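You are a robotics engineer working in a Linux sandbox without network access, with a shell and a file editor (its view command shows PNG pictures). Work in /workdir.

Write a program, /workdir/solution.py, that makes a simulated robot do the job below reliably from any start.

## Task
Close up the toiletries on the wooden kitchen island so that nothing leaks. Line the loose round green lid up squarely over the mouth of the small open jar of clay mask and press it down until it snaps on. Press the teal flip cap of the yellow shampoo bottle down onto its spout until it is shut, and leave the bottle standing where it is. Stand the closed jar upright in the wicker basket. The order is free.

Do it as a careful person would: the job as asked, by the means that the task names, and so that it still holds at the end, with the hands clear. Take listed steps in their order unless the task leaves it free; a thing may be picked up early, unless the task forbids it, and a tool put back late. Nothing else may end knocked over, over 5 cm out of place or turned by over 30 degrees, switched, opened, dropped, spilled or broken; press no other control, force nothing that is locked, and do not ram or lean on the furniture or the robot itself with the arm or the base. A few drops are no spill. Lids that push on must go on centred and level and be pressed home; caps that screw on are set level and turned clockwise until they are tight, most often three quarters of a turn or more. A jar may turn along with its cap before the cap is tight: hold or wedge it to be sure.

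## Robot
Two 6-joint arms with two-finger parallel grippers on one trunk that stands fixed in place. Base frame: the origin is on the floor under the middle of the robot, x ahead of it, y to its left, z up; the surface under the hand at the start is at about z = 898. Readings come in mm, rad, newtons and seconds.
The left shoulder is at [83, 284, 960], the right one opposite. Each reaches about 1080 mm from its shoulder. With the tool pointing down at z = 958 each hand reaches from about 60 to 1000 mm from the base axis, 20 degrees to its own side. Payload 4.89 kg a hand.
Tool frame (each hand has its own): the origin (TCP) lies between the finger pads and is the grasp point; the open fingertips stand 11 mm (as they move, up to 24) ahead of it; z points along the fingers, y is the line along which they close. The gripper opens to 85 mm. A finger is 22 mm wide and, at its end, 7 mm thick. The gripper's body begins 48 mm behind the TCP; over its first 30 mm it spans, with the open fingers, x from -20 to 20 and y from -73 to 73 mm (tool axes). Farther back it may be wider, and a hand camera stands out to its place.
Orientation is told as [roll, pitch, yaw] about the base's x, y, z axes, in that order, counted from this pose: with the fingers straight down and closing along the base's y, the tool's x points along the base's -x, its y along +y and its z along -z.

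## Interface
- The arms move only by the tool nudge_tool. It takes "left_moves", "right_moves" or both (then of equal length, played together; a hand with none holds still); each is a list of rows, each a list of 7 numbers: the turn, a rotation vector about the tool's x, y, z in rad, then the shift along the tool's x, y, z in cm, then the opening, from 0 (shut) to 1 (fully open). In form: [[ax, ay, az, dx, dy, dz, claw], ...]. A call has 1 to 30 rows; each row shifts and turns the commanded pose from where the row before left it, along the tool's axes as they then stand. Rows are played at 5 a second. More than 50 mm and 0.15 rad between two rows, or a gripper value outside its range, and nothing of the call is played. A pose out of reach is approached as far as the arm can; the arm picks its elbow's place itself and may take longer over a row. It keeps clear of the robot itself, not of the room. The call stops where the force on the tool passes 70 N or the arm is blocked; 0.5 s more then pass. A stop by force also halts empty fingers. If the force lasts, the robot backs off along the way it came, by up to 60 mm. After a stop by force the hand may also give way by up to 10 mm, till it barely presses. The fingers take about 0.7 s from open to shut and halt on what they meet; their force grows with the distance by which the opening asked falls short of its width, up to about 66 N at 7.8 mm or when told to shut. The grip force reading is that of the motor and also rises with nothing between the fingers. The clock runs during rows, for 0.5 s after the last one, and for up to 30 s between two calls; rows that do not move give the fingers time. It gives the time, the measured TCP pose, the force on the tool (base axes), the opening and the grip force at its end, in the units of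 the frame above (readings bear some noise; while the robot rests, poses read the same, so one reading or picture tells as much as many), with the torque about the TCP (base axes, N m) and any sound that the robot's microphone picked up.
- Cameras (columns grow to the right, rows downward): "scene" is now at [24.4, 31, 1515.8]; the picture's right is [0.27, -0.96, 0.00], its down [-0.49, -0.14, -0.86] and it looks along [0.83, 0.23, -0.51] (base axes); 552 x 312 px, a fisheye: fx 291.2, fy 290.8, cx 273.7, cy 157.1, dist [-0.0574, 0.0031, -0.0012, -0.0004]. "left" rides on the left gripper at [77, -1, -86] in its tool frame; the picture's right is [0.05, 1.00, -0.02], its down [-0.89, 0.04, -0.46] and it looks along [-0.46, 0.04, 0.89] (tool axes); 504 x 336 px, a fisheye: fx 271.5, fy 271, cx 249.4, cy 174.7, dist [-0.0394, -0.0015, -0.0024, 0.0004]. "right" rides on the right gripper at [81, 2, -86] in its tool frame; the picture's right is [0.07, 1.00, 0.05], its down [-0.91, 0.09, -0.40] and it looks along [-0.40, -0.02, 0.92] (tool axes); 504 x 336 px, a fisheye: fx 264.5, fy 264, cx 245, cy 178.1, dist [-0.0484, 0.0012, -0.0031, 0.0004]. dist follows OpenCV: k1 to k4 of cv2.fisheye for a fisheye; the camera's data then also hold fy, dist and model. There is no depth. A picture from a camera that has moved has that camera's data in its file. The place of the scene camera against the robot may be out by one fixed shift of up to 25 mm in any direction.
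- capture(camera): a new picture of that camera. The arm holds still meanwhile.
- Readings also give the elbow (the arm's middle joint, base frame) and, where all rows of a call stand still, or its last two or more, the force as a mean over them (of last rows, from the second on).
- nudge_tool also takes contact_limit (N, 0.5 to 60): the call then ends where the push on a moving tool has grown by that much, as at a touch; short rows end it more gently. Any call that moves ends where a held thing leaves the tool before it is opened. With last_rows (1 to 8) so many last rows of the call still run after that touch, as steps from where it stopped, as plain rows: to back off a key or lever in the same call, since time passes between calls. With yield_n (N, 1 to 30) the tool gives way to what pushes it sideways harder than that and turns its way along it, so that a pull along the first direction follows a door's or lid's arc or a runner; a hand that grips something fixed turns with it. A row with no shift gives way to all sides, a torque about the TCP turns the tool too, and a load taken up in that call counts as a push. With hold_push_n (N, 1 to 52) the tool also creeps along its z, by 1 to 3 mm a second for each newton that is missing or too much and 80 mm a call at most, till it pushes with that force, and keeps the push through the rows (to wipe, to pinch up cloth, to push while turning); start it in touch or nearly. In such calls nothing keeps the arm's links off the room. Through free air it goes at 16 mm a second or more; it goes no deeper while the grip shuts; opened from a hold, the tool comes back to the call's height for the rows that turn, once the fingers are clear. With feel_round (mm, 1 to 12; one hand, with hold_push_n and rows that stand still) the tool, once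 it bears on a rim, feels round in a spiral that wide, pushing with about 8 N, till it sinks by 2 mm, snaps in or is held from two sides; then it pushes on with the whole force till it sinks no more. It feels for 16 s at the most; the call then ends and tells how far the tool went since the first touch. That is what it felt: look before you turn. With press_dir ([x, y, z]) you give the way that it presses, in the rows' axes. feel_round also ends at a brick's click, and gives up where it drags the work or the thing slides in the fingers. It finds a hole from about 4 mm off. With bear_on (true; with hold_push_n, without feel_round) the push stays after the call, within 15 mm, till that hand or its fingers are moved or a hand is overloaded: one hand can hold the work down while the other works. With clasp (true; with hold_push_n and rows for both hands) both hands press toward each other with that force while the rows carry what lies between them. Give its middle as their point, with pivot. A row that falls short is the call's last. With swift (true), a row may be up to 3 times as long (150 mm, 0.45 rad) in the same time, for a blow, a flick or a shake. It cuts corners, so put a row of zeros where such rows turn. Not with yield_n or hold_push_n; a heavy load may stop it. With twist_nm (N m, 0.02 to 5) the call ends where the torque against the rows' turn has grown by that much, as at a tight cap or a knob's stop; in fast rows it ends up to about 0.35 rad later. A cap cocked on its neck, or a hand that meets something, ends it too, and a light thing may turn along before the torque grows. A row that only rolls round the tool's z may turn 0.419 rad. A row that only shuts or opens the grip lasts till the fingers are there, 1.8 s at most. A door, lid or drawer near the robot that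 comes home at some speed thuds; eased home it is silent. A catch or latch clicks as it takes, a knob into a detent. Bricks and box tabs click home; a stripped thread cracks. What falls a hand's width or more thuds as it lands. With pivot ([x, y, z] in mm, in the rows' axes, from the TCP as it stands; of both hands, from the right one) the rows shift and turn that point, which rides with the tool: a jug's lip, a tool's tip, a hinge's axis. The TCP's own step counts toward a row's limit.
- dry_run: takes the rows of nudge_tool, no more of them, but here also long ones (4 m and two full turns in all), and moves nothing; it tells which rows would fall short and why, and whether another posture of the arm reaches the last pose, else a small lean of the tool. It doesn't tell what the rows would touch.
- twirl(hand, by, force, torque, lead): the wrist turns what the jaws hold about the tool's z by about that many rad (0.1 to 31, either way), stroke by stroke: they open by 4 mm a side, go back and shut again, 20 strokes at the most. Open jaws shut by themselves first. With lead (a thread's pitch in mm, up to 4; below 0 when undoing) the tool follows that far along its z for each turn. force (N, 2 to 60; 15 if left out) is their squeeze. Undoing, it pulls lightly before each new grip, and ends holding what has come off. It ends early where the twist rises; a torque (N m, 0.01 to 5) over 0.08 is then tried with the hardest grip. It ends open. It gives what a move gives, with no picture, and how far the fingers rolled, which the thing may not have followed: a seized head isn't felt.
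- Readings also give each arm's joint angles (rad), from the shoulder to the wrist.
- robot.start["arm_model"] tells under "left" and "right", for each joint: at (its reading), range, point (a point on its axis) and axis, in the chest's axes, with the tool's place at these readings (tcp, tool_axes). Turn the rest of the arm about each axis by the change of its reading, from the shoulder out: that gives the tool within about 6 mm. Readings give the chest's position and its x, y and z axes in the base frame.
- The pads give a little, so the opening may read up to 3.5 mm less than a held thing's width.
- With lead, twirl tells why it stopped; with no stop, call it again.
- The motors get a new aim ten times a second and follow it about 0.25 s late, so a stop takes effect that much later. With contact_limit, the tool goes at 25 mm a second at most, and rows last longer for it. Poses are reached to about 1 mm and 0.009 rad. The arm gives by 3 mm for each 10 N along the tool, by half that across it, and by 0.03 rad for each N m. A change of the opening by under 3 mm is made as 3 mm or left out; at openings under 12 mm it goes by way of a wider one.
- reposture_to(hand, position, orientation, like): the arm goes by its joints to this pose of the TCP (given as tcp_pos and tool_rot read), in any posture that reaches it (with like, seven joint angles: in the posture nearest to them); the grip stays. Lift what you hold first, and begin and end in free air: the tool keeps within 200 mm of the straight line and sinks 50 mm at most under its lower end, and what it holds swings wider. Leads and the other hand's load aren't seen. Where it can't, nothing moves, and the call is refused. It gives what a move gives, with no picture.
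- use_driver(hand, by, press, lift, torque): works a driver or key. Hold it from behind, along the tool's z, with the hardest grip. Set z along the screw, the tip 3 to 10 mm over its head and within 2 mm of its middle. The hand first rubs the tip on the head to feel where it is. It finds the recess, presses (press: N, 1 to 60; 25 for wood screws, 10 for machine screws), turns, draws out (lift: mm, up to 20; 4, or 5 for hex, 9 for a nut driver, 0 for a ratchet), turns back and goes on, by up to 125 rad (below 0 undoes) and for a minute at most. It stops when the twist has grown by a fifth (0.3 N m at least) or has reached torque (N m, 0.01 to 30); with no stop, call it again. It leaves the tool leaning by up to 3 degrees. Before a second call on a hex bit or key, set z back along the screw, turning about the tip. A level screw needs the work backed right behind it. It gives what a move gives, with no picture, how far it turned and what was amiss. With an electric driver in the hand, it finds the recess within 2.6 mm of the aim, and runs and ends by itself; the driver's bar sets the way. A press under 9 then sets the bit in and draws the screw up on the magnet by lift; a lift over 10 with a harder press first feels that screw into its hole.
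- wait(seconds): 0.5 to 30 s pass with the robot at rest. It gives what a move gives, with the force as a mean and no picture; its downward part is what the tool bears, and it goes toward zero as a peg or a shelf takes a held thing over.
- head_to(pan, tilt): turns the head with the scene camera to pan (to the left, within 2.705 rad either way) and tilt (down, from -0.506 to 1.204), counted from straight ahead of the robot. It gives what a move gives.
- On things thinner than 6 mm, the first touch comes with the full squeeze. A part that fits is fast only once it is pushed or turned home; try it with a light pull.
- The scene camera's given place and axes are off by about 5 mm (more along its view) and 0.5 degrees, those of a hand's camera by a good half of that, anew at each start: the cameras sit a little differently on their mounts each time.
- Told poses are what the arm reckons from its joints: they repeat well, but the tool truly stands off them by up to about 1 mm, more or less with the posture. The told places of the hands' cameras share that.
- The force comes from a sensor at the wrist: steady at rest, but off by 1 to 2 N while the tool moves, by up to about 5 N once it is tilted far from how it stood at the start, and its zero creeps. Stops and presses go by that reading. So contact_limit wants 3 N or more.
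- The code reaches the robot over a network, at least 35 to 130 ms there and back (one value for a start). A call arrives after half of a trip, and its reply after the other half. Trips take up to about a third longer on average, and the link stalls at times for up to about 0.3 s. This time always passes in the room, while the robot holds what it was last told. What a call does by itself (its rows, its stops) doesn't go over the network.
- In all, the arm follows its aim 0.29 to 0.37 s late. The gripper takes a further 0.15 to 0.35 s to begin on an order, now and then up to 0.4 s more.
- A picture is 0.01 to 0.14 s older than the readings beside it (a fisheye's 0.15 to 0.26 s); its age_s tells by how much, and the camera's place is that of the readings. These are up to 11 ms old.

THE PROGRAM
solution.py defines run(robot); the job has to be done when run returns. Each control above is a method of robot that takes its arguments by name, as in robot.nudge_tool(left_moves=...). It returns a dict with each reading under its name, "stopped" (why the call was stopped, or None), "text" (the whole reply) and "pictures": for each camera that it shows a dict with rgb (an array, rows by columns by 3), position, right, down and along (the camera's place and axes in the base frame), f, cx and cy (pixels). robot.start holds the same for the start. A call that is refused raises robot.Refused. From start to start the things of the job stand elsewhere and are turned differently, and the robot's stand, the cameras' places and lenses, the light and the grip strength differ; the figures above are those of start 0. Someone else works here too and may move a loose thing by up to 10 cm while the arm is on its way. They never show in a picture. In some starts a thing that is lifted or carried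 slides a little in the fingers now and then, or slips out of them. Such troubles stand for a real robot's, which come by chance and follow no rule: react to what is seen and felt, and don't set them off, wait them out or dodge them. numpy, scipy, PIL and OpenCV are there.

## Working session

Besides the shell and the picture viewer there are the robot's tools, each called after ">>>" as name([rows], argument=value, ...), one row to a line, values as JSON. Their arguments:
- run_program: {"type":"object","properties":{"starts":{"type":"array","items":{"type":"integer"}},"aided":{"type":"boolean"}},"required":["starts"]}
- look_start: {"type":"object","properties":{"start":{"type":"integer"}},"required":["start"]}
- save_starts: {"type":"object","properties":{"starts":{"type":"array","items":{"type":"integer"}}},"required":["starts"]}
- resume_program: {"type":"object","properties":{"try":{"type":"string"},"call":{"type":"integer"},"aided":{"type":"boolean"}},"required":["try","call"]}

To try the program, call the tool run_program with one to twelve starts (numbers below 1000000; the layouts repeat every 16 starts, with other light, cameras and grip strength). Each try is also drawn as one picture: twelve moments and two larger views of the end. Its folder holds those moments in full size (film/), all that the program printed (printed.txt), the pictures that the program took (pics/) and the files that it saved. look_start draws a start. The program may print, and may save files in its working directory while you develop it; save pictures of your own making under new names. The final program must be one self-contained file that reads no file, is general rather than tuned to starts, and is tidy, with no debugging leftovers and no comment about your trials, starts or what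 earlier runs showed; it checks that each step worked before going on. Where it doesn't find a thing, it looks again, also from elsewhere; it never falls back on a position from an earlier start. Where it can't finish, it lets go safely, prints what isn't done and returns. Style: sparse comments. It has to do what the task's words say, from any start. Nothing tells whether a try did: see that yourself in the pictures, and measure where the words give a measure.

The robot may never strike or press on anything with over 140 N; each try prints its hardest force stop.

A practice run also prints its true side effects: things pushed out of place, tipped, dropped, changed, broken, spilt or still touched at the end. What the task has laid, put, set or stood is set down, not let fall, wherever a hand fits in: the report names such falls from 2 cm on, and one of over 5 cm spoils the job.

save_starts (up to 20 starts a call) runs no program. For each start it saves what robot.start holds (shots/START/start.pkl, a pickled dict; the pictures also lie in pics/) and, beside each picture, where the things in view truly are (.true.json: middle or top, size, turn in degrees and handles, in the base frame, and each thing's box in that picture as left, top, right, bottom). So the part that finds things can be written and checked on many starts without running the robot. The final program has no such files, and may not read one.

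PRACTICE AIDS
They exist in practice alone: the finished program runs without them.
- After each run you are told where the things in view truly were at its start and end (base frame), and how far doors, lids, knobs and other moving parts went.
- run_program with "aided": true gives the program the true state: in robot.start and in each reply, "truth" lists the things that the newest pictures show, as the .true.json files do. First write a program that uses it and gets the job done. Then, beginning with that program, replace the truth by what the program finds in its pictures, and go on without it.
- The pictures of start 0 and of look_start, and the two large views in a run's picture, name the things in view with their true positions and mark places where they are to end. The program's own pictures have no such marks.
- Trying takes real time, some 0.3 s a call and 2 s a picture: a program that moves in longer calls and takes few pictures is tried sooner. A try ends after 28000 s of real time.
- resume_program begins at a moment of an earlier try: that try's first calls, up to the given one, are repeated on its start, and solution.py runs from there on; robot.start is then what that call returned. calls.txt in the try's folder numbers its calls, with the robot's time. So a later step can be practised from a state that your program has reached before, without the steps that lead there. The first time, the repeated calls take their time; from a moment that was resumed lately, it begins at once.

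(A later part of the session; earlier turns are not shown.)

```bash
mkdir -p /workdir/dev && cd /workdir && cat > dev/base0.py <<'E'
import pickle, math
import numpy as np
import cv2
from scipy.spatial.transform import Rotation as Rot
DOWN = np.diag([-1.0, 1.0, -1.0])
UP = np.array([0, 0, 1.0])
def rv(v): return Rot.from_rotvec(v).as_matrix()
def hd(a): return np.array([math.cos(a), math.sin(a), 0.0])
def orient(yaw=0.0, lean=0.0, toward=0.0):
    return rv(np.cross(hd(toward), UP) * lean) @ rv(UP * yaw) @ DOWN
class B:
    def __init__(s, robot):
        s.r = robot; s.last = robot.start; s.log = []; s.truth = {}
        s.note(robot.start)
    def note(s, r):
        if 'left_tcp_pos' in r: s.last = r
        t = r.get('truth')
        if t:
            if isinstance(t, dict): t = t.get('things', [])
            for x in t: s.truth[x['name']] = x
        return r
    def pose(s, h):
        return np.array(s.last[h + '_tcp_pos'], float), Rot.from_euler('xyz', s.last[h + '_tool_rot']).as_matrix() @ DOWN
    def rows(s, h, path, claw, step=45, turn=0.14):
        p, R = s.pose(h); out = []
        for p1, R1 in path:
            p1 = np.array(p1, float)
            if R1 is None: R1 = R
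            w = Rot.from_matrix(R.T @ R1).as_rotvec()
            n = max(1, math.ceil(np.linalg.norm(p1 - p) / step), math.ceil(np.linalg.norm(w) / turn))
            d = (p1 - p) / n
            for i in range(n):
                out.append([*map(float, w / n), *map(float, R.T @ d / 10), claw]); R = R @ rv(w / n)
            p = p1
        return out
    def go(s, h, path, claw, step=45, say=True, **kw):
        rows = s.rows(h, path, claw, step)
        for i in range(0, len(rows), 30):
            r = s.note(s.r.nudge_tool(**{h + '_moves': rows[i:i + 30]}, **kw))
            if r['stopped']: break
        if say: s.say(h, r, np.round(path[-1][0], 1))
        return r
    def still(s, h, claw, n=1, **kw):
        r = s.note(s.r.nudge_tool(**{h + '_moves': [[0, 0, 0, 0, 0, 0, claw]] * n}, **kw)); s.say(h, r, 'still'); return r
    def say(s, h, r, tag):
        extra = [l for l in r['text'].split('\n') if not l.startswith(('left_', 'right_', 'clock', 'chest', 'head'))]
        print(tag, 't', r['clock'], r[h + '_tcp_pos'], r[h + '_tool_rot'], 'F', r[h + '_force'], 'T', r[h + '_ft_torque'], 'w', r[h + '_grip_width'], r[h + '_grasp_force'], r['stopped'], extra)
    def snap(s, cam):
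        r = s.note(s.r.capture(camera=cam)); s.log.append((cam, r, s.last)); return r
    def save(s): pickle.dump(s.log, open('log.pkl', 'wb'))
E
cat > dev/e1.py <<'E'
def run(robot):
    b = B(robot); h = 'left'
    print(robot.start['truth'])
    r = b.snap('scene'); print(r.keys(), r['text'])
    lid = np.array(b.truth['lid']['centre']); jar = np.array(b.truth['clay mask jar']['centre'])
    f = b.truth['junior shampoo bottle flip lid']; piv = np.array(f['pivot'])
    r = b.go('right', [([350, -350, 1300], orient())], 1); print(r.keys(), r['text'], list(r['pictures']))
    b.go(h, [(lid + [0, 0, 300], orient(0.5))], 1)
    b.go(h, [(lid + [0, 0, 60], orient())], 1); b.snap(h)
    b.go(h, [(jar + [0, 0, 70], orient())], 1); b.snap(h)
    b.go(h, [(jar + [0, 0, 300], orient()), (piv + [-15, -15, 80], orient())], 1); b.snap(h)
    b.go(h, [(piv + [-50, 30, 60], orient(-0.7, 0.7, -0.7))], 1); b.snap(h); b.snap('scene')
    b.go(h, [(piv + [-60, 30, 10], orient(-0.7, 0.8, -0.7))], 1); b.snap(h)
    b.go(h, [(piv + [-60, -60, 30], orient(0.7, 0.7, 0.7))], 1); b.snap(h)
    r = robot.dry_run(left_moves=[[0,0,0,0,0,60,1]]); print(r)
    b.save()
E
cat dev/base0.py dev/e1.py > solution.py
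```

```text
(no output)
```

>>> run_program(starts=[6], aided=true)

```text
start 6: the program ran to its end; ended at 19 s after 17 calls; force stops 0; side effects: none; picture: runs/003_start6/film.png
truly, at the start (base frame, mm): clay mask jar middle [585.0, 203.0, 916.0], turned 109.0 degrees; junior shampoo bottle flip lid middle [726.0, 396.0, 1095.0], turned to 148.3 degrees (shut 0.0, open 150.0); lid middle [580.0, 83.0, 897.0], turned -33.0 degrees
truly, at the end (base frame, mm): clay mask jar middle [585.0, 203.0, 916.0], turned 109.0 degrees; junior shampoo bottle flip lid middle [726.0, 396.0, 1095.0], turned to 148.3 degrees (shut 0.0, open 150.0); junior shampoo bottle middle [701.0, 364.0, 989.0], turned -38.0 degrees; peach soda can middle [792.0, 279.0, 953.0], turned 9.0 degrees; lid middle [580.0, 83.0, 897.0], turned -33.0 degrees; left island basket middle [766.0, 283.0, 688.0], slid to 0.0 (shut 0.0, open 240.0)
truly, parts that move: junior shampoo bottle flip lid turns from 0 (shut) to 150 (open) degrees: 148.3 at the start, 148.3 to 148.3 on the way, 148.3 at the end; right island basket slides from 0 (shut) to 240 (open) mm: 0 at the start, 0 to 0 on the way, 0 at the end; left island basket slides from 0 (shut) to 240 (open) mm: 0 at the start, 0 to 0 on the way, 0 at the end
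 pan, tilt: [0.316, 0.606] []
[ 580.   83. 1197.] t 5.2 [580.0, 83.4, 1196.8] [0.004, 0.002, 0.494] F [-0.3, 0.2, 0.3] T [-0.04, -0.03, -0.01] w 85.1 0.0 None ["left joints allow a turn about the tool's z of: [3.84, -2.094]"]
[580.  83. 957.] t 7.2 [581.3, 82.1, 957.3] [0.0, -0.007, 0.003] F [0.2, 0.4, 0.0] T [-0.06, 0.02, -0.01] w 85.1 0.1 None ["left joints allow a turn about the tool's z of: [3.316, -2.618]"]
[585. 203. 986.] t 8.7 [584.1, 203.4, 985.7] [-0.005, 0.0, 0.005] F [0.1, 0.1, -0.4] T [-0.02, -0.01, -0.01] w 85.1 0.1 None ["left joints allow a turn about the tool's z of: [3.142, -2.793]"]
[ 699.  365. 1168.] t 11.7 [699.9, 363.9, 1168.2] [0.0, 0.009, -0.005] F [0.0, 0.0, 0.1] T [-0.01, -0.03, 0.0] w 85.1 0.2 None ["left joints allow a turn about the tool's z of: [2.793, -3.142]"]
[ 664.  410. 1148.] t 14.4 [663.9, 410.2, 1148.3] [0.014, -0.705, -0.707] F [0.3, 0.4, 0.0] T [-0.06, 0.02, -0.1] w 85.1 0.0 None ["left joints allow a turn about the tool's z of: [1.92, -4.014]"]
[ 654.  410. 1098.] t 15.8 [654.1, 409.3, 1097.4] [-0.007, -0.799, -0.693] F [0.3, 0.3, 0.7] T [0.0, 0.05, -0.09] w 85.1 0.0 None ["left joints allow a turn about the tool's z of: [1.92, -4.014]"]
[ 654.  320. 1118.] t 18.8 [653.2, 319.9, 1118.8] [0.003, -0.705, 0.695] F [-0.6, 1.7, -1.9] T [-0.06, -0.19, -0.21] w 85.1 0.1 None ["left joints allow a turn about the tool's z of: [3.665, -2.269]"]
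{'stopped': None, 'text': 'every row is in reach', 'every row is in reach': '', 'truth': [{'name': 'clay mask jar', 'centre': [585.0, 203.0, 916.0], 'size': [64.0, 64.0, 49.0], 'yaw': 109.0, 'tilt': 0, 'foot_top_z': [892.0, 941.0]}, {'name': 'junior shampoo bottle flip lid', 'centre': [726.0, 396.0, 1095.0], 'handles': [[737.0, 409.0, 1110.0]], 'moves': 'turns', 'axis': [-0.79, 0.62, 0.0], 'pivot': [714.0, 380.0, 1088.0], 'now': 148.3, 'shut_open': [0.0, 150.0]}, {'name': 'junior shampoo bottle', 'centre': [701.0, 364.0, 989.0], 'size': [76.0, 44.0, 195.0], 'yaw': -38.0, 'tilt': 0, 'foot_top_z': [892.0, 1086.0]}, {'name': 'peach soda can', 'centre': [792.0, 279.0, 953.0], 'size': [66.0, 66.0, 122.0], 'yaw': 9.0, 'tilt': 0, 'foot_top_z': [892.0, 1014.0]}, {'name': 'lid', 'centre': [580.0, 83.0, 897.0], 'size': [72.0, 72.0, 10.0], 'yaw': -33.0, 'tilt': 0, 'foot_top_z': [892.0, 901.0]}, {'name': 'left island basket', 'centre': [766.0, 283.0, 688.0], 'handles': [[630.0, 389.0, 740.0]], 'moves': 'slides', 'axis': [-0.79, 0.62, 0.0], 'now': 0.0, 'shut_open': [0.0, 240.0]}], 'pictures': {}}
```

```bash
cd /workdir && ls runs/003_start6 runs/003_start6/pics && head -c 5000 runs/003_start6/printed.txt; cat runs/003_start6/calls.txt | cut -c1-200; cat > dev/mont.py <<'E'
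import sys
from PIL import Image, ImageDraw
def mont(files,out,cols=3,scale=1.0):
    ims=[Image.open(f).convert('RGB') for f in files]
    w=int(max(i.width for i in ims)*scale);h=int(max(i.height for i in ims)*scale)
    M=Image.new('RGB',(w*cols,h*((len(ims)+cols-1)//cols)))
    for j,i in enumerate(ims):
        i=i.resize((int(i.width*scale),int(i.height*scale)),Image.BICUBIC)
        ImageDraw.Draw(i).text((3,3),'/'.join(files[j].split('/')[-3:]),fill=(255,0,255))
        M.paste(i,(w*(j%cols),h*(j//cols)))
    M.save(out)
if __name__=='__main__':
    mont(sys.argv[4:],sys.argv[1],int(sys.argv[2]),float(sys.argv[3]))
E
python3 dev/mont.py /tmp/m.png 3 1.2 $(ls runs/003_start6/pics/*left.png | tail -6)
```

```text
runs/003_start6:
calls.txt
film
film.png
log.pkl
pics
printed.txt
solution.py

runs/003_start6/pics:
000_left.json
000_left.png
000_right.json
000_right.png
000_scene.json
000_scene.png
001_scene.json
001_scene.png
006_left.json
006_left.png
008_left.json
008_left.png
011_left.json
011_left.png
013_left.json
013_left.png
014_scene.json
014_scene.png
016_left.json
016_left.png
018_left.json
018_left.png
[{'name': 'clay mask jar', 'centre': [585.0, 203.0, 916.0], 'size': [64.0, 64.0, 49.0], 'yaw': 109.0, 'tilt': 0, 'foot_top_z': [892.0, 941.0]}, {'name': 'junior shampoo bottle flip lid', 'centre': [726.0, 396.0, 1095.0], 'handles': [[737.0, 409.0, 1110.0]], 'moves': 'turns', 'axis': [-0.79, 0.62, 0.0], 'pivot': [714.0, 380.0, 1088.0], 'now': 148.3, 'shut_open': [0.0, 150.0]}, {'name': 'lid', 'centre': [580.0, 83.0, 897.0], 'size': [72.0, 72.0, 10.0], 'yaw': -33.0, 'tilt': 0, 'foot_top_z': [892.0, 901.0]}]
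dict_keys(['stopped', 'text', 'taken', 'truth', 'pictures']) taken
[ 350 -350 1300] t 2.5 [349.5, -350.3, 1300.4] [0.004, -0.002, 0.002] F [-0.1, -0.8, -0.3] T [0.11, -0.01, -0.03] w 85.1 0.1 None ["right joints allow a turn about the tool's z of: [3.142, -2.793]"]
dict_keys(['stopped', 'text', 'clock', 'left_tcp_pos', 'left_tool_rot', 'left_force', 'left_ft_torque', 'left_grip_width', 'left_grasp_force', 'left_joint angles', 'left_elbow', 'right_tcp_pos', 'right_tool_rot', 'right_force', 'right_ft_torque', 'right_grip_width', 'right_grasp_force', 'right_joint angles', 'right_elbow', "right joints allow a turn about the tool's z of", 'chest position', 'chest axes', 'head pan, tilt', 'truth', 'pictures']) clock: 2.5
left_tcp_pos: [322.8, 347.4, 1325.6]
left_tool_rot: [0.002, 0.0, 0.002]
left_force: [0.1, 0.1, -0.7]
left_ft_torque: [-0.02, 0.02, 0.01]
left_grip_width: 85.1
left_grasp_force: 0.1
left_joint angles: [-0.244, -0.449, 0.0, 1.408, 0.962, 1.573, -0.243]
left_elbow: [-116.9, 369.0, 1342.9]
right_tcp_pos: [349.5, -350.3, 1300.4]
right_tool_rot: [0.004, -0.002, 0.002]
right_force: [-0.1, -0.8, -0.3]
right_ft_torque: [0.11, -0.01, -0.03]
right_grip_width: 85.1
right_grasp_force: 0.1
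right_joint angles: [-0.234, -0.424, 0.0, 1.475, 1.051, 1.566, -0.237]
right_elbow: [-108.0, -373.0, 1346.9]
right joints allow a turn about the tool's z of: [3.142, -2.793]
chest position: [-0.0, 0.0, 960.0]
chest axes: [[1.0, -0.0001, 0.0], [0.0001, 1.0, 0.0], [0.0, 0.0, 1.0]]
head pan, tilt: [0.316, 0.606] []
[ 580.   83. 1197.] t 5.2 [580.0, 83.4, 1196.8] [0.004, 0.002, 0.494] F [-0.3, 0.2, 0.3] T [-0.04, -0.03, -0.01] w 85.1 0.0 None ["left joints allow a turn about the tool's z of: [3.84, -2.094]"]
[580.  83. 957.] t 7.2 [581.3, 82.1, 957.3] [0.0, -0.007, 0.003] F [0.2, 0.4, 0.0] T [-0.06, 0.02, -0.01] w 85.1 0.1 None ["left joints allow a turn about the tool's z of: [3.316, -2.618]"]
[585. 203. 986.] t 8.7 [584.1, 203.4, 985.7] [-0.005, 0.0, 0.005] F [0.1, 0.1, -0.4] T [-0.02, -0.01, -0.01] w 85.1 0.1 None ["left joints allow a turn about the tool's z of: [3.142, -2.793]"]
[ 699.  365. 1168.] t 11.7 [699.9, 363.9, 1168.2] [0.0, 0.009, -0.005] F [0.0, 0.0, 0.1] T [-0.01, -0.03, 0.0] w 85.1 0.2 None ["left joints allow a turn about the tool's z of: [2.793, -3.142]"]
[ 664.  410. 1148.] t 14.4 [663.9, 410.2, 1148.3] [0.014, -0.705, -0.707] F [0.3, 0.4, 0.0] T [-0.06, 0.02, -0.1] w 85.1 0.0 None ["left joints allow a turn about the tool's z of: [1.92, -4.014]"]
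[ 654.  410. 1098.] t 15.8 [654.1, 409.3, 1097.4] [-0.007, -0.799, -0.693] F [0.3, 0.3, 0.7] T [0.0, 0.05, -0.09] w 85.1 0.0 None ["left joints allow a turn about the tool's z of: [1.92, -4.014]"]
[ 654.  320. 1118.] t 18.8 [653.2, 319.9, 1118.8] [0.003, -0.705, 0.695] F [-0.6, 1.7, -1.9] T [-0.06, -0.19, -0.21] w 85.1 0.1 None ["left joints allow a turn about the tool's z of: [3.665, -2.269]"]
{'stopped': None, 'text': 'every row is in reach', 'every row is in reach': '', 'truth': [{'name': 'clay mask jar', 'centre': [585.0, 203.0, 916.0], 'size': [64.0, 64.0, 49.0], 'yaw': 109.0, 'tilt': 0, 'foot_top_z': [892.0, 941.0]}, {'name': 'junior shampoo bottle flip lid', 'centre': [726.0, 396.0, 1095.0], 'handles': [[737.0, 409.0, 1110.0]], 'moves': 'turns', 'axis': [-0.79, 0.62, 0.0], 'pivot': [714.0, 380.0, 1088.0], 'now': 148.3, 'shut_open': [0.0, 150.0]}, {'name': 'junior shampoo bottle', 'centre': [701.0, 364.0, 989.0], 'size': [76.0, 44.0, 195.0], 'yaw': -38.0, 'tilt': 0, 'foot_top_z': [892.0, 1086.0]}, {'name': 'peach soda can', 'centre': [792.0, 279.0, 953.0], 'size': [66.0, 66.0, 122.0], 'yaw': 9.0, 'tilt': 0, 'foot_top_z': [892.0, 1014.0]}, {'name': 'lid', 'centre': [580.0, 83.0, 897.0], 'size': [72.0, 72.0, 10.0], 'yaw': -33.0, 'tilt': 0, 'foot_top_z': [892.0, 901.0]}, {'name': 'left island basket', 'centre': [766.0, 283.0, 688.0], 'handles': [[630.0, 389.0, 740.0]], 'moves': 'slides', 'axis': [-0.79, 0.62, 0.0], 'now': 0.0, 'shut_open': [0.0, 240.0]}], 'pictures': {}}
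1 0.1 s capture
2 2.5 s nudge_tool
3 5.2 s nudge_tool
4 7.2 s nudge_tool
5 7.3 s capture
6 8.7 s nudge_tool
7 8.8 s capture
8 11.7 s nudge_tool
9 11.8 s capture
10 14.4 s nudge_tool
11 14.5 s capture
12 14.6 s capture
13 15.8 s nudge_tool
14 15.9 s capture
15 18.8 s nudge_tool
16 18.9 s capture
17 19.1 s dry_run
```

View /tmp/m.png

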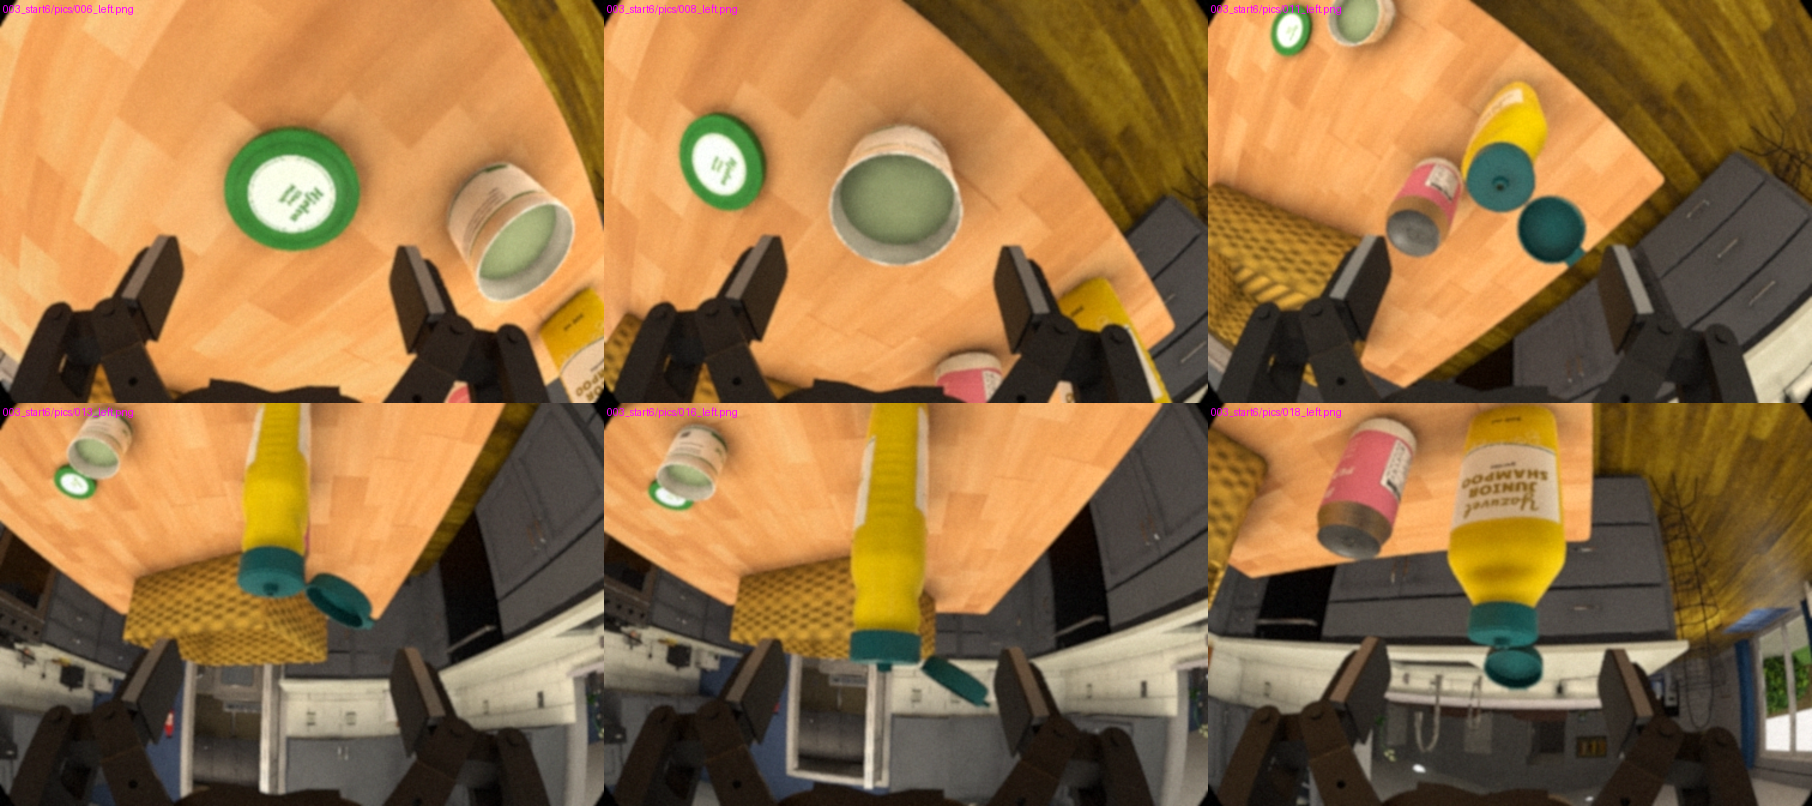

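View /workdir/runs/003_start6/film.png

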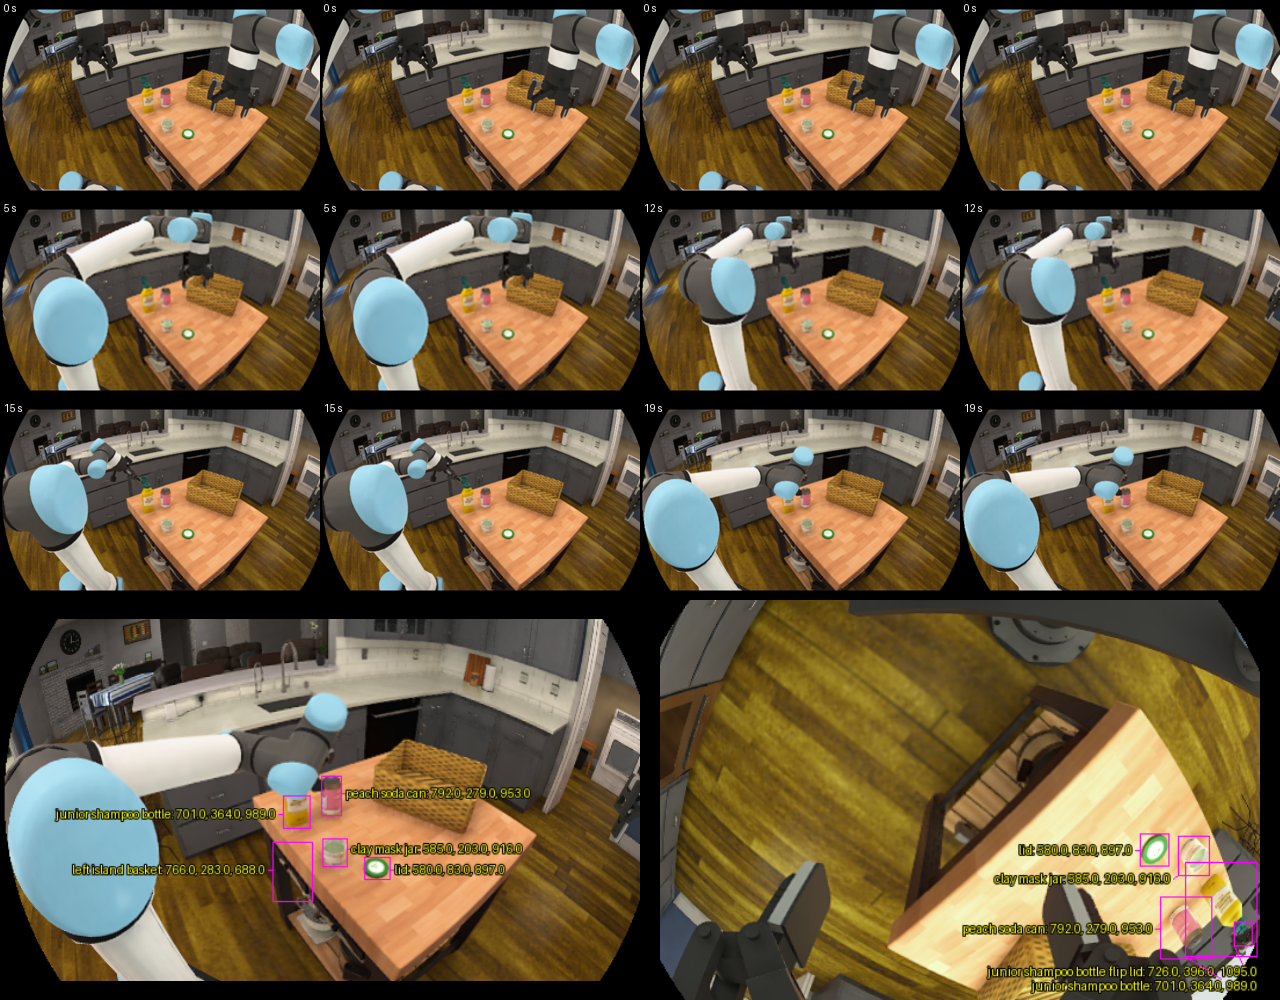

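```bash
cd /workdir && sed -i "s/('left_', 'right_', 'clock'/('left', 'right', 'clock'/" dev/base0.py && cat > dev/e2.py <<'E'
def run(robot):
    b = B(robot); h = 'left'
    lid = np.array(b.truth['lid']['centre']); jar = np.array(b.truth['clay mask jar']['centre'])
    zt = b.truth['lid']['foot_top_z'][0]
    f = b.truth['junior shampoo bottle flip lid']; piv = np.array(f['pivot'])
    def tr(*names):
        b.snap(h)
        for n in names: print('    ', {k: v for k, v in b.truth.get(n, {}).items() if k in ('name', 'centre', 'tilt', 'yaw', 'foot_top_z', 'now')})
    r = b.go('right', [([350, -350, 1300], orient())], 1)
    b.go(h, [(lid + [0, 0, 300], orient()), (lid + [0, 0, 60], orient())], 1)
    for i in range(2): b.still(h, 1)
    for i in range(3): b.go(h, [(lid + [0, 0, 60], orient())], 1)
    b.go(h, [(lid + [0, 0, 20], orient())], 1)
    b.go(h, [(lid + [0, 0, -5], orient())], 1, step=2, contact_limit=4)
    p, R = b.pose(h)
    b.go(h, [(p + [0, 0, 7], orient())], 1)
    b.still(h, 0); tr('lid')
    b.go(h, [(p + [0, 0, 100], orient())], 0); tr('lid')
    b.go(h, [([jar[0], jar[1], zt + 100], orient()), ([jar[0], jar[1], zt + 75], orient())], 0); tr('lid')
    b.go(h, [([jar[0], jar[1], zt + 50], orient())], 0, step=2, contact_limit=4); tr('lid', 'clay mask jar')
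    for F in (8, 15, 25, 35, 45, 52):
        b.still(h, 0, 5, hold_push_n=F)
    tr('lid', 'clay mask jar')
    b.still(h, 1); tr('lid', 'clay mask jar')
    b.go(h, [([jar[0], jar[1], zt + 120], orient())], 1); tr('lid', 'clay mask jar')
    a = np.array(f['axis']); a /= np.linalg.norm(a); u = np.cross(a, UP)
    ang = math.atan2(-a[1], -a[0]); R = orient(ang, 0.7, ang)
    def tcp(tip): return tip - R[:, 2] * 18
    b.go(h, [([jar[0], jar[1], zt + 320], orient()), (tcp(piv + u * 65 + UP * 90), R)], 0)
    b.go(h, [(tcp(piv + u * 65 + UP * 0), R)], 0); tr('junior shampoo bottle flip lid', 'junior shampoo bottle')
    for d in (180, 160, 140, 120, 100, 80, 60, 45):
        t = math.radians(d)
        b.go(h, [(tcp(piv + 34 * (-u * math.cos(t) + UP * math.sin(t))), R)], 0, step=3); tr('junior shampoo bottle flip lid', 'junior shampoo bottle')
    b.go(h, [(tcp(piv - u * 24 + UP * 5), R)], 0, step=1, contact_limit=5); tr('junior shampoo bottle flip lid', 'junior shampoo bottle')
    for F in (8, 15, 25, 35):
        b.still(h, 0, 5, hold_push_n=F, press_dir=list(map(float, R.T @ -UP))); tr('junior shampoo bottle flip lid', 'junior shampoo bottle')
    b.go(h, [(tcp(piv - u * 24 + UP * 70), R)], 0); tr('junior shampoo bottle flip lid', 'junior shampoo bottle')
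    b.save()
E
cat dev/base0.py dev/e2.py > solution.py
```

```text
(no output)
```

>>> run_program(starts=[6], aided=true)

```text
start 6: the program ran to its end; ended at 70 s after 60 calls; force stops 0; side effects: none; picture: runs/004_start6/film.png
truly, at the start (base frame, mm): clay mask jar middle [585.0, 203.0, 916.0], turned 109.0 degrees; junior shampoo bottle flip lid middle [726.0, 396.0, 1095.0], turned to 148.3 degrees (shut 0.0, open 150.0); lid middle [580.0, 83.0, 897.0], turned -33.0 degrees
truly, at the end (base frame, mm): clay mask jar middle [586.0, 203.0, 916.0], turned 109.0 degrees; junior shampoo bottle flip lid middle [701.0, 364.0, 1092.0], turned to -0.0 degrees (shut 0.0, open 150.0); junior shampoo bottle middle [702.0, 364.0, 989.0], turned -38.0 degrees; peach soda can middle [792.0, 279.0, 953.0], turned 9.0 degrees; lid middle [586.0, 203.0, 940.0], turned -33.0 degrees
truly, parts that move: junior shampoo bottle flip lid turns from 0 (shut) to 150 (open) degrees: 148.3 at the start, -0 to 148.3 on the way, -0 at the end; right island basket slides from 0 (shut) to 240 (open) mm: 0 at the start, 0 to 0 on the way, 0 at the end; left island basket slides from 0 (shut) to 240 (open) mm: 0 at the start, 0 to 0 on the way, 0 at the end
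89.0], 'yaw': -38.0, 'tilt': 0, 'foot_top_z': [892.0, 1086.0]}
[ 690.1  368.3 1106.8] t 60.8 [689.7, 367.9, 1121.3] [-0.005, -0.704, -0.663] F [0.2, 0.4, 1.6] T [-0.1, 0.02, -0.11] w 0.0 85.4 stopped in row 9 (left hand): the force on the tool changed by as much as was asked; the commanded pose now lies on the row's line, as far along as the tool got ['heard: click', "stopped in row 9 (left hand): the force on the tool changed by as much as was asked; the commanded pose now lies on the row's line, as far along as the tool got"]
     {'name': 'junior shampoo bottle flip lid', 'centre': [701.0, 364.0, 1092.0], 'now': -0.0}
     {'name': 'junior shampoo bottle', 'centre': [701.0, 364.0, 989.0], 'yaw': -38.0, 'tilt': 0, 'foot_top_z': [892.0, 1086.0]}
still t 62.7 [689.6, 367.8, 1121.2] [-0.002, -0.709, -0.667] F [-0.5, 0.2, 6.9] T [-0.13, -0.02, -0.12] w 0.0 85.5 None []
     {'name': 'junior shampoo bottle flip lid', 'centre': [701.0, 364.0, 1092.0], 'now': -0.0}
     {'name': 'junior shampoo bottle', 'centre': [701.0, 364.0, 989.0], 'yaw': -38.0, 'tilt': 0, 'foot_top_z': [892.0, 1086.0]}
still t 64.6 [689.4, 367.8, 1121.0] [0.002, -0.714, -0.67] F [-0.9, -0.1, 14.0] T [-0.14, -0.05, -0.11] w 0.0 85.4 None []
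     {'name': 'junior shampoo bottle flip lid', 'centre': [701.0, 363.0, 1092.0], 'now': -0.0}
     {'name': 'junior shampoo bottle', 'centre': [701.0, 364.0, 989.0], 'yaw': -38.0, 'tilt': 0, 'foot_top_z': [892.0, 1086.0]}
still t 66.5 [689.4, 367.9, 1120.8] [0.007, -0.721, -0.674] F [-2.1, -0.5, 25.8] T [-0.23, -0.12, -0.1] w 0.0 85.5 None []
     {'name': 'junior shampoo bottle flip lid', 'centre': [701.0, 363.0, 1092.0], 'now': -0.0}
     {'name': 'junior shampoo bottle', 'centre': [701.0, 364.0, 989.0], 'yaw': -38.0, 'tilt': 0, 'foot_top_z': [892.0, 1086.0]}
still t 68.4 [689.2, 368.0, 1120.7] [0.014, -0.728, -0.679] F [-0.6, -0.7, 36.5] T [-0.24, -0.2, -0.07] w 0.0 85.4 None []
     {'name': 'junior shampoo bottle flip lid', 'centre': [701.0, 363.0, 1092.0], 'now': -0.0}
     {'name': 'junior shampoo bottle', 'centre': [701.0, 364.0, 989.0], 'yaw': -38.0, 'tilt': 0, 'foot_top_z': [892.0, 1086.0]}
[ 690.1  368.3 1171.8] t 69.7 [691.7, 367.5, 1153.9] [-0.016, -0.67, -0.653] F [0.0, 0.3, 0.3] T [-0.06, 0.0, -0.08] w 0.0 72.0 None []
     {'name': 'junior shampoo bottle flip lid', 'centre': [701.0, 364.0, 1092.0], 'now': -0.0}
     {'name': 'junior shampoo bottle', 'centre': [701.0, 364.0, 989.0], 'yaw': -38.0, 'tilt': 0, 'foot_top_z': [892.0, 1086.0]}
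```

```bash
cd /workdir && sed -e "s/stopped in row \([0-9]*\) (left hand): the force on the tool changed by as much as was asked; the commanded pose now lies on the row's line, as far along as the tool got/STOP\1/g" -e "s/junior shampoo //; s/'name': //; s/'centre': //; s/'foot_top_z': //" runs/004_start6/printed.txt | head -62; python3 dev/mont.py /tmp/m.png 4 0.9 $(ls runs/004_start6/pics/*left.png | sed -n '2,4p;6,9p;11p;14p;17,18p;23p')
```

```text
[ 350 -350 1300] t 2.4 [349.9, -350.3, 1299.8] [0.004, -0.002, 0.002] F [0.0, -0.8, 0.2] T [0.1, 0.0, -0.02] w 85.1 0.1 None []
[580.  83. 957.] t 6.1 [579.8, 83.3, 956.8] [0.002, 0.0, 0.002] F [-0.4, -0.1, 0.1] T [0.01, -0.06, 0.01] w 85.1 0.1 None []
still t 7.1 [579.8, 83.2, 956.8] [0.002, -0.001, 0.002] F [-0.2, -0.1, 0.3] T [0.01, -0.03, 0.0] w 85.1 0.0 None []
still t 8.1 [579.8, 83.3, 956.8] [0.002, -0.001, 0.002] F [0.0, 0.4, 0.1] T [-0.06, 0.0, 0.01] w 85.1 0.1 None []
[580.  83. 957.] t 9.1 [579.8, 83.3, 956.8] [0.002, -0.001, 0.002] F [-0.3, 0.3, -0.1] T [-0.06, -0.04, 0.0] w 85.1 0.1 None []
[580.  83. 957.] t 10.0 [579.9, 82.2, 956.9] [-0.007, 0.004, -0.005] F [-0.2, 0.3, -0.4] T [-0.04, -0.04, 0.01] w 85.1 0.0 None []
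[580.  83. 957.] t 11.0 [580.4, 83.4, 957.8] [0.005, -0.004, 0.005] F [0.2, 0.2, -0.6] T [-0.03, 0.02, -0.01] w 85.1 0.1 None []
[580.  83. 917.] t 12.1 [579.8, 82.8, 917.2] [-0.005, 0.003, -0.005] F [0.0, 0.4, -0.1] T [-0.06, 0.0, 0.01] w 85.1 0.0 None []
[580.  83. 892.] t 14.9 [579.9, 82.6, 902.3] [-0.002, 0.0, -0.004] F [0.1, -0.1, 0.4] T [0.02, 0.01, 0.01] w 85.1 0.1 STOP10 ["STOP10"]
[579.9  82.6 909.3] t 15.8 [580.2, 82.9, 909.3] [0.005, 0.003, 0.005] F [0.2, 0.2, -0.8] T [-0.02, 0.02, 0.0] w 85.1 0.0 None []
still t 18.1 [580.2, 82.8, 909.6] [0.005, 0.003, 0.005] F [0.1, -0.1, 0.0] T [0.01, 0.05, 0.0] w 70.7 91.7 None []
     {'lid', [580.0, 83.0, 897.0], 'yaw': -33.0, 'tilt': 0, [892.0, 901.0]}
[ 579.9   82.6 1002.3] t 19.5 [578.9, 82.7, 1001.4] [-0.003, 0.0, -0.003] F [-0.1, -0.2, -0.4] T [0.01, -0.01, 0.0] w 70.7 91.9 None []
     {'lid', [579.0, 83.0, 989.0], 'yaw': -34.0, 'tilt': 1, [984.0, 994.0]}
[585. 203. 967.] t 21.2 [585.5, 203.3, 967.8] [-0.002, 0.0, 0.005] F [-0.1, 0.4, -0.2] T [-0.05, -0.02, 0.0] w 70.7 91.7 None []
     {'lid', [585.0, 203.0, 955.0], 'yaw': -33.0, 'tilt': 0, [950.0, 960.0]}
[585. 203. 942.] t 23.8 [585.4, 202.9, 954.2] [0.002, -0.003, -0.002] F [0.0, 0.3, 0.6] T [-0.02, 0.03, -0.01] w 70.7 92.0 STOP9 ["STOP9"]
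     {'lid', [585.0, 203.0, 941.0], 'yaw': -33.0, 'tilt': 0, [936.0, 946.0]}
     {'clay mask jar', [585.0, 203.0, 916.0], 'yaw': 109.0, 'tilt': 0, [892.0, 941.0]}
still t 25.7 [585.7, 202.9, 953.8] [0.002, -0.003, -0.002] F [-1.2, 0.7, 8.9] T [0.02, 0.12, -0.02] w 70.7 91.8 None []
still t 27.5 [585.3, 203.1, 952.6] [0.003, 0.0, -0.002] F [-0.9, 0.9, 13.2] T [0.08, 0.49, -0.01] w 70.7 92.1 None ['heard: snap']
still t 29.3 [585.4, 203.1, 952.6] [0.003, -0.002, -0.002] F [-6.1, 1.8, 27.5] T [0.02, 0.25, 0.01] w 70.7 92.2 None []
still t 31.0 [585.3, 203.1, 952.6] [0.003, -0.005, -0.002] F [-5.2, 1.8, 33.6] T [0.05, 0.27, 0.01] w 70.7 92.6 None []
still t 32.8 [585.3, 203.1, 952.5] [0.004, -0.007, -0.002] F [-10.4, 2.7, 47.0] T [0.13, 0.38, 0.0] w 70.7 92.7 None []
still t 34.6 [585.4, 203.1, 952.5] [0.004, -0.009, -0.002] F [-11.3, 3.1, 52.6] T [0.09, 0.35, 0.0] w 70.7 92.6 None []
     {'lid', [585.0, 203.0, 940.0], 'yaw': -33.0, 'tilt': 0, [935.0, 945.0]}
     {'clay mask jar', [585.0, 203.0, 916.0], 'yaw': 109.0, 'tilt': 0, [892.0, 941.0]}
still t 37.0 [586.2, 203.1, 952.9] [0.004, -0.009, -0.002] F [-0.2, 0.3, 0.0] T [-0.06, -0.02, 0.01] w 85.1 0.2 None []
     {'lid', [586.0, 203.0, 940.0], 'yaw': -33.0, 'tilt': 0, [935.0, 945.0]}
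     {'clay mask jar', [586.0, 203.0, 916.0], 'yaw': 109.0, 'tilt': 0, [892.0, 941.0]}
[ 585.  203. 1012.] t 38.3 [585.1, 202.8, 989.0] [-0.002, 0.003, -0.002] F [-0.1, 0.2, -0.5] T [-0.03, -0.01, -0.01] w 85.1 0.1 None []
     {'lid', [586.0, 203.0, 940.0], 'yaw': -33.0, 'tilt': 0, [935.0, 945.0]}
     {'clay mask jar', [586.0, 203.0, 916.0], 'yaw': 109.0, 'tilt': 0, [892.0, 941.0]}
[ 745.   438.3 1191.8] t 41.6 [744.7, 440.0, 1190.0] [-0.004, -0.696, -0.66] F [0.0, 0.7, 0.2] T [-0.09, -0.02, -0.09] w 0.0 72.8 None []
[ 745.   438.3 1101.8] t 43.0 [745.4, 437.3, 1102.1] [0.0, -0.698, -0.663] F [0.3, 0.9, 0.5] T [-0.1, 0.05, -0.13] w 0.0 72.1 None []
     {'bottle flip lid', [726.0, 396.0, 1095.0], 'now': 148.3}
     {'bottle', [701.0, 364.0, 989.0], 'yaw': -38.0, 'tilt': 0, [892.0, 1086.0]}
[ 725.9  413.9 1101.8] t 46.1 [725.4, 413.9, 1101.7] [0.002, -0.698, -0.67] F [0.3, 0.5, 0.5] T [-0.03, 0.05, -0.1] w 0.0 72.5 None []
     {'bottle flip lid', [717.0, 382.0, 1099.0], 'now': 148.3}
     {'bottle', [697.0, 357.0, 990.0], 'yaw': -38.0, 'tilt': 5, [891.0, 1089.0]}
[ 724.6  412.3 1113.4] t 47.8 [724.8, 412.8, 1113.4] [-0.006, -0.705, -0.667] F [0.1, 0.3, 0.2] T [-0.04, 0.0, -0.08] w 0.0 72.9 None []
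     {'bottle flip lid', [718.0, 384.0, 1104.0], 'now': 127.6}
     {'bottle', [698.0, 360.0, 990.0], 'yaw': -38.0, 'tilt': 3, [891.0, 1088.0]}
[ 721.   407.6 1123.6] t 49.7 [721.6, 407.2, 1123.6] [0.0, -0.698, -0.661] F [0.1, 0.5, 0.1] T [-0.08, -0.01, -0.09] w 0.0 72.7 None []
     {'bottle flip lid', [718.0, 384.0, 1108.0], 'now': 94.6}
     {'bottle', [701.0, 364.0, 989.0], 'yaw': -38.0, 'tilt': 0, [892.0, 1086.0]}
[ 715.4  400.5 1131.2] t 51.4 [714.5, 400.7, 1131.3] [0.0, -0.698, -0.661] F [0.0, 1.0, 0.1] T [-0.11, -0.01, -0.13] w 0.0 72.5 None []
     {'bottle flip lid', [715.0, 381.0, 1109.0], 'now': 81.6}
     {'bottle', [701.0, 364.0, 989.0], 'yaw': -38.0, 'tilt': 0, [892.0, 1086.0]}
[ 708.5  391.8 1135.3] t 53.1 [708.4, 390.9, 1134.8] [0.009, -0.704, -0.675] F [0.1, 1.0, 0.3] T [-0.11, 0.01, -0.14] w 0.0 72.9 None []
     {'bottle flip lid', [711.0, 375.0, 1108.0], 'now': 63.3}
     {'bottle', [701.0, 364.0, 989.0], 'yaw': -38.0, 'tilt': 0, [892.0, 1086.0]}
[ 701.2  382.5 1135.3] t 54.8 [701.5, 382.2, 1136.0] [0.0, -0.698, -0.67] F [-0.2, 1.1, 0.5] T [-0.12, -0.01, -0.12] w 0.0 72.8 None []
     {'bottle flip lid', [707.0, 371.0, 1106.0], 'now': 46.3}
     {'bottle', [701.0, 364.0, 989.0], 'yaw': -38.0, 'tilt': 0, [892.0, 1086.0]}
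[ 694.4  373.8 1131.2] t 56.7 [694.2, 374.4, 1130.7] [-0.002, -0.698, -0.659] F [0.0, 0.4, 0.1] T [-0.05, -0.02, -0.08] w 0.0 73.0 None []
     {'bottle flip lid', [703.0, 366.0, 1100.0], 'now': 22.8}
     {'bottle', [701.0, 364.0, 989.0], 'yaw': -38.0, 'tilt': 0, [892.0, 1086.0]}
[ 690.   368.2 1125.8] t 58.2 [689.9, 368.2, 1126.2] [-0.005, -0.705, -0.665] F [0.3, 0.7, 0.3] T [-0.06, 0.05, -0.11] w 0.0 72.8 None []
     {'bottle flip lid', [702.0, 364.0, 1095.0], 'now': 9.6}
     {'bottle', [701.0, 364.0, 989.0], 'yaw': -38.0, 'tilt': 0, [892.0, 1086.0]}
[ 690.1  368.3 1106.8] t 60.8 [689.7, 367.9, 1121.3] [-0.005, -0.704, -0.663] F [0.2, 0.4, 1.6] T [-0.1, 0.02, -0.11] w 0.0 85.4 STOP9 ['heard: click', "STOP9"]
```

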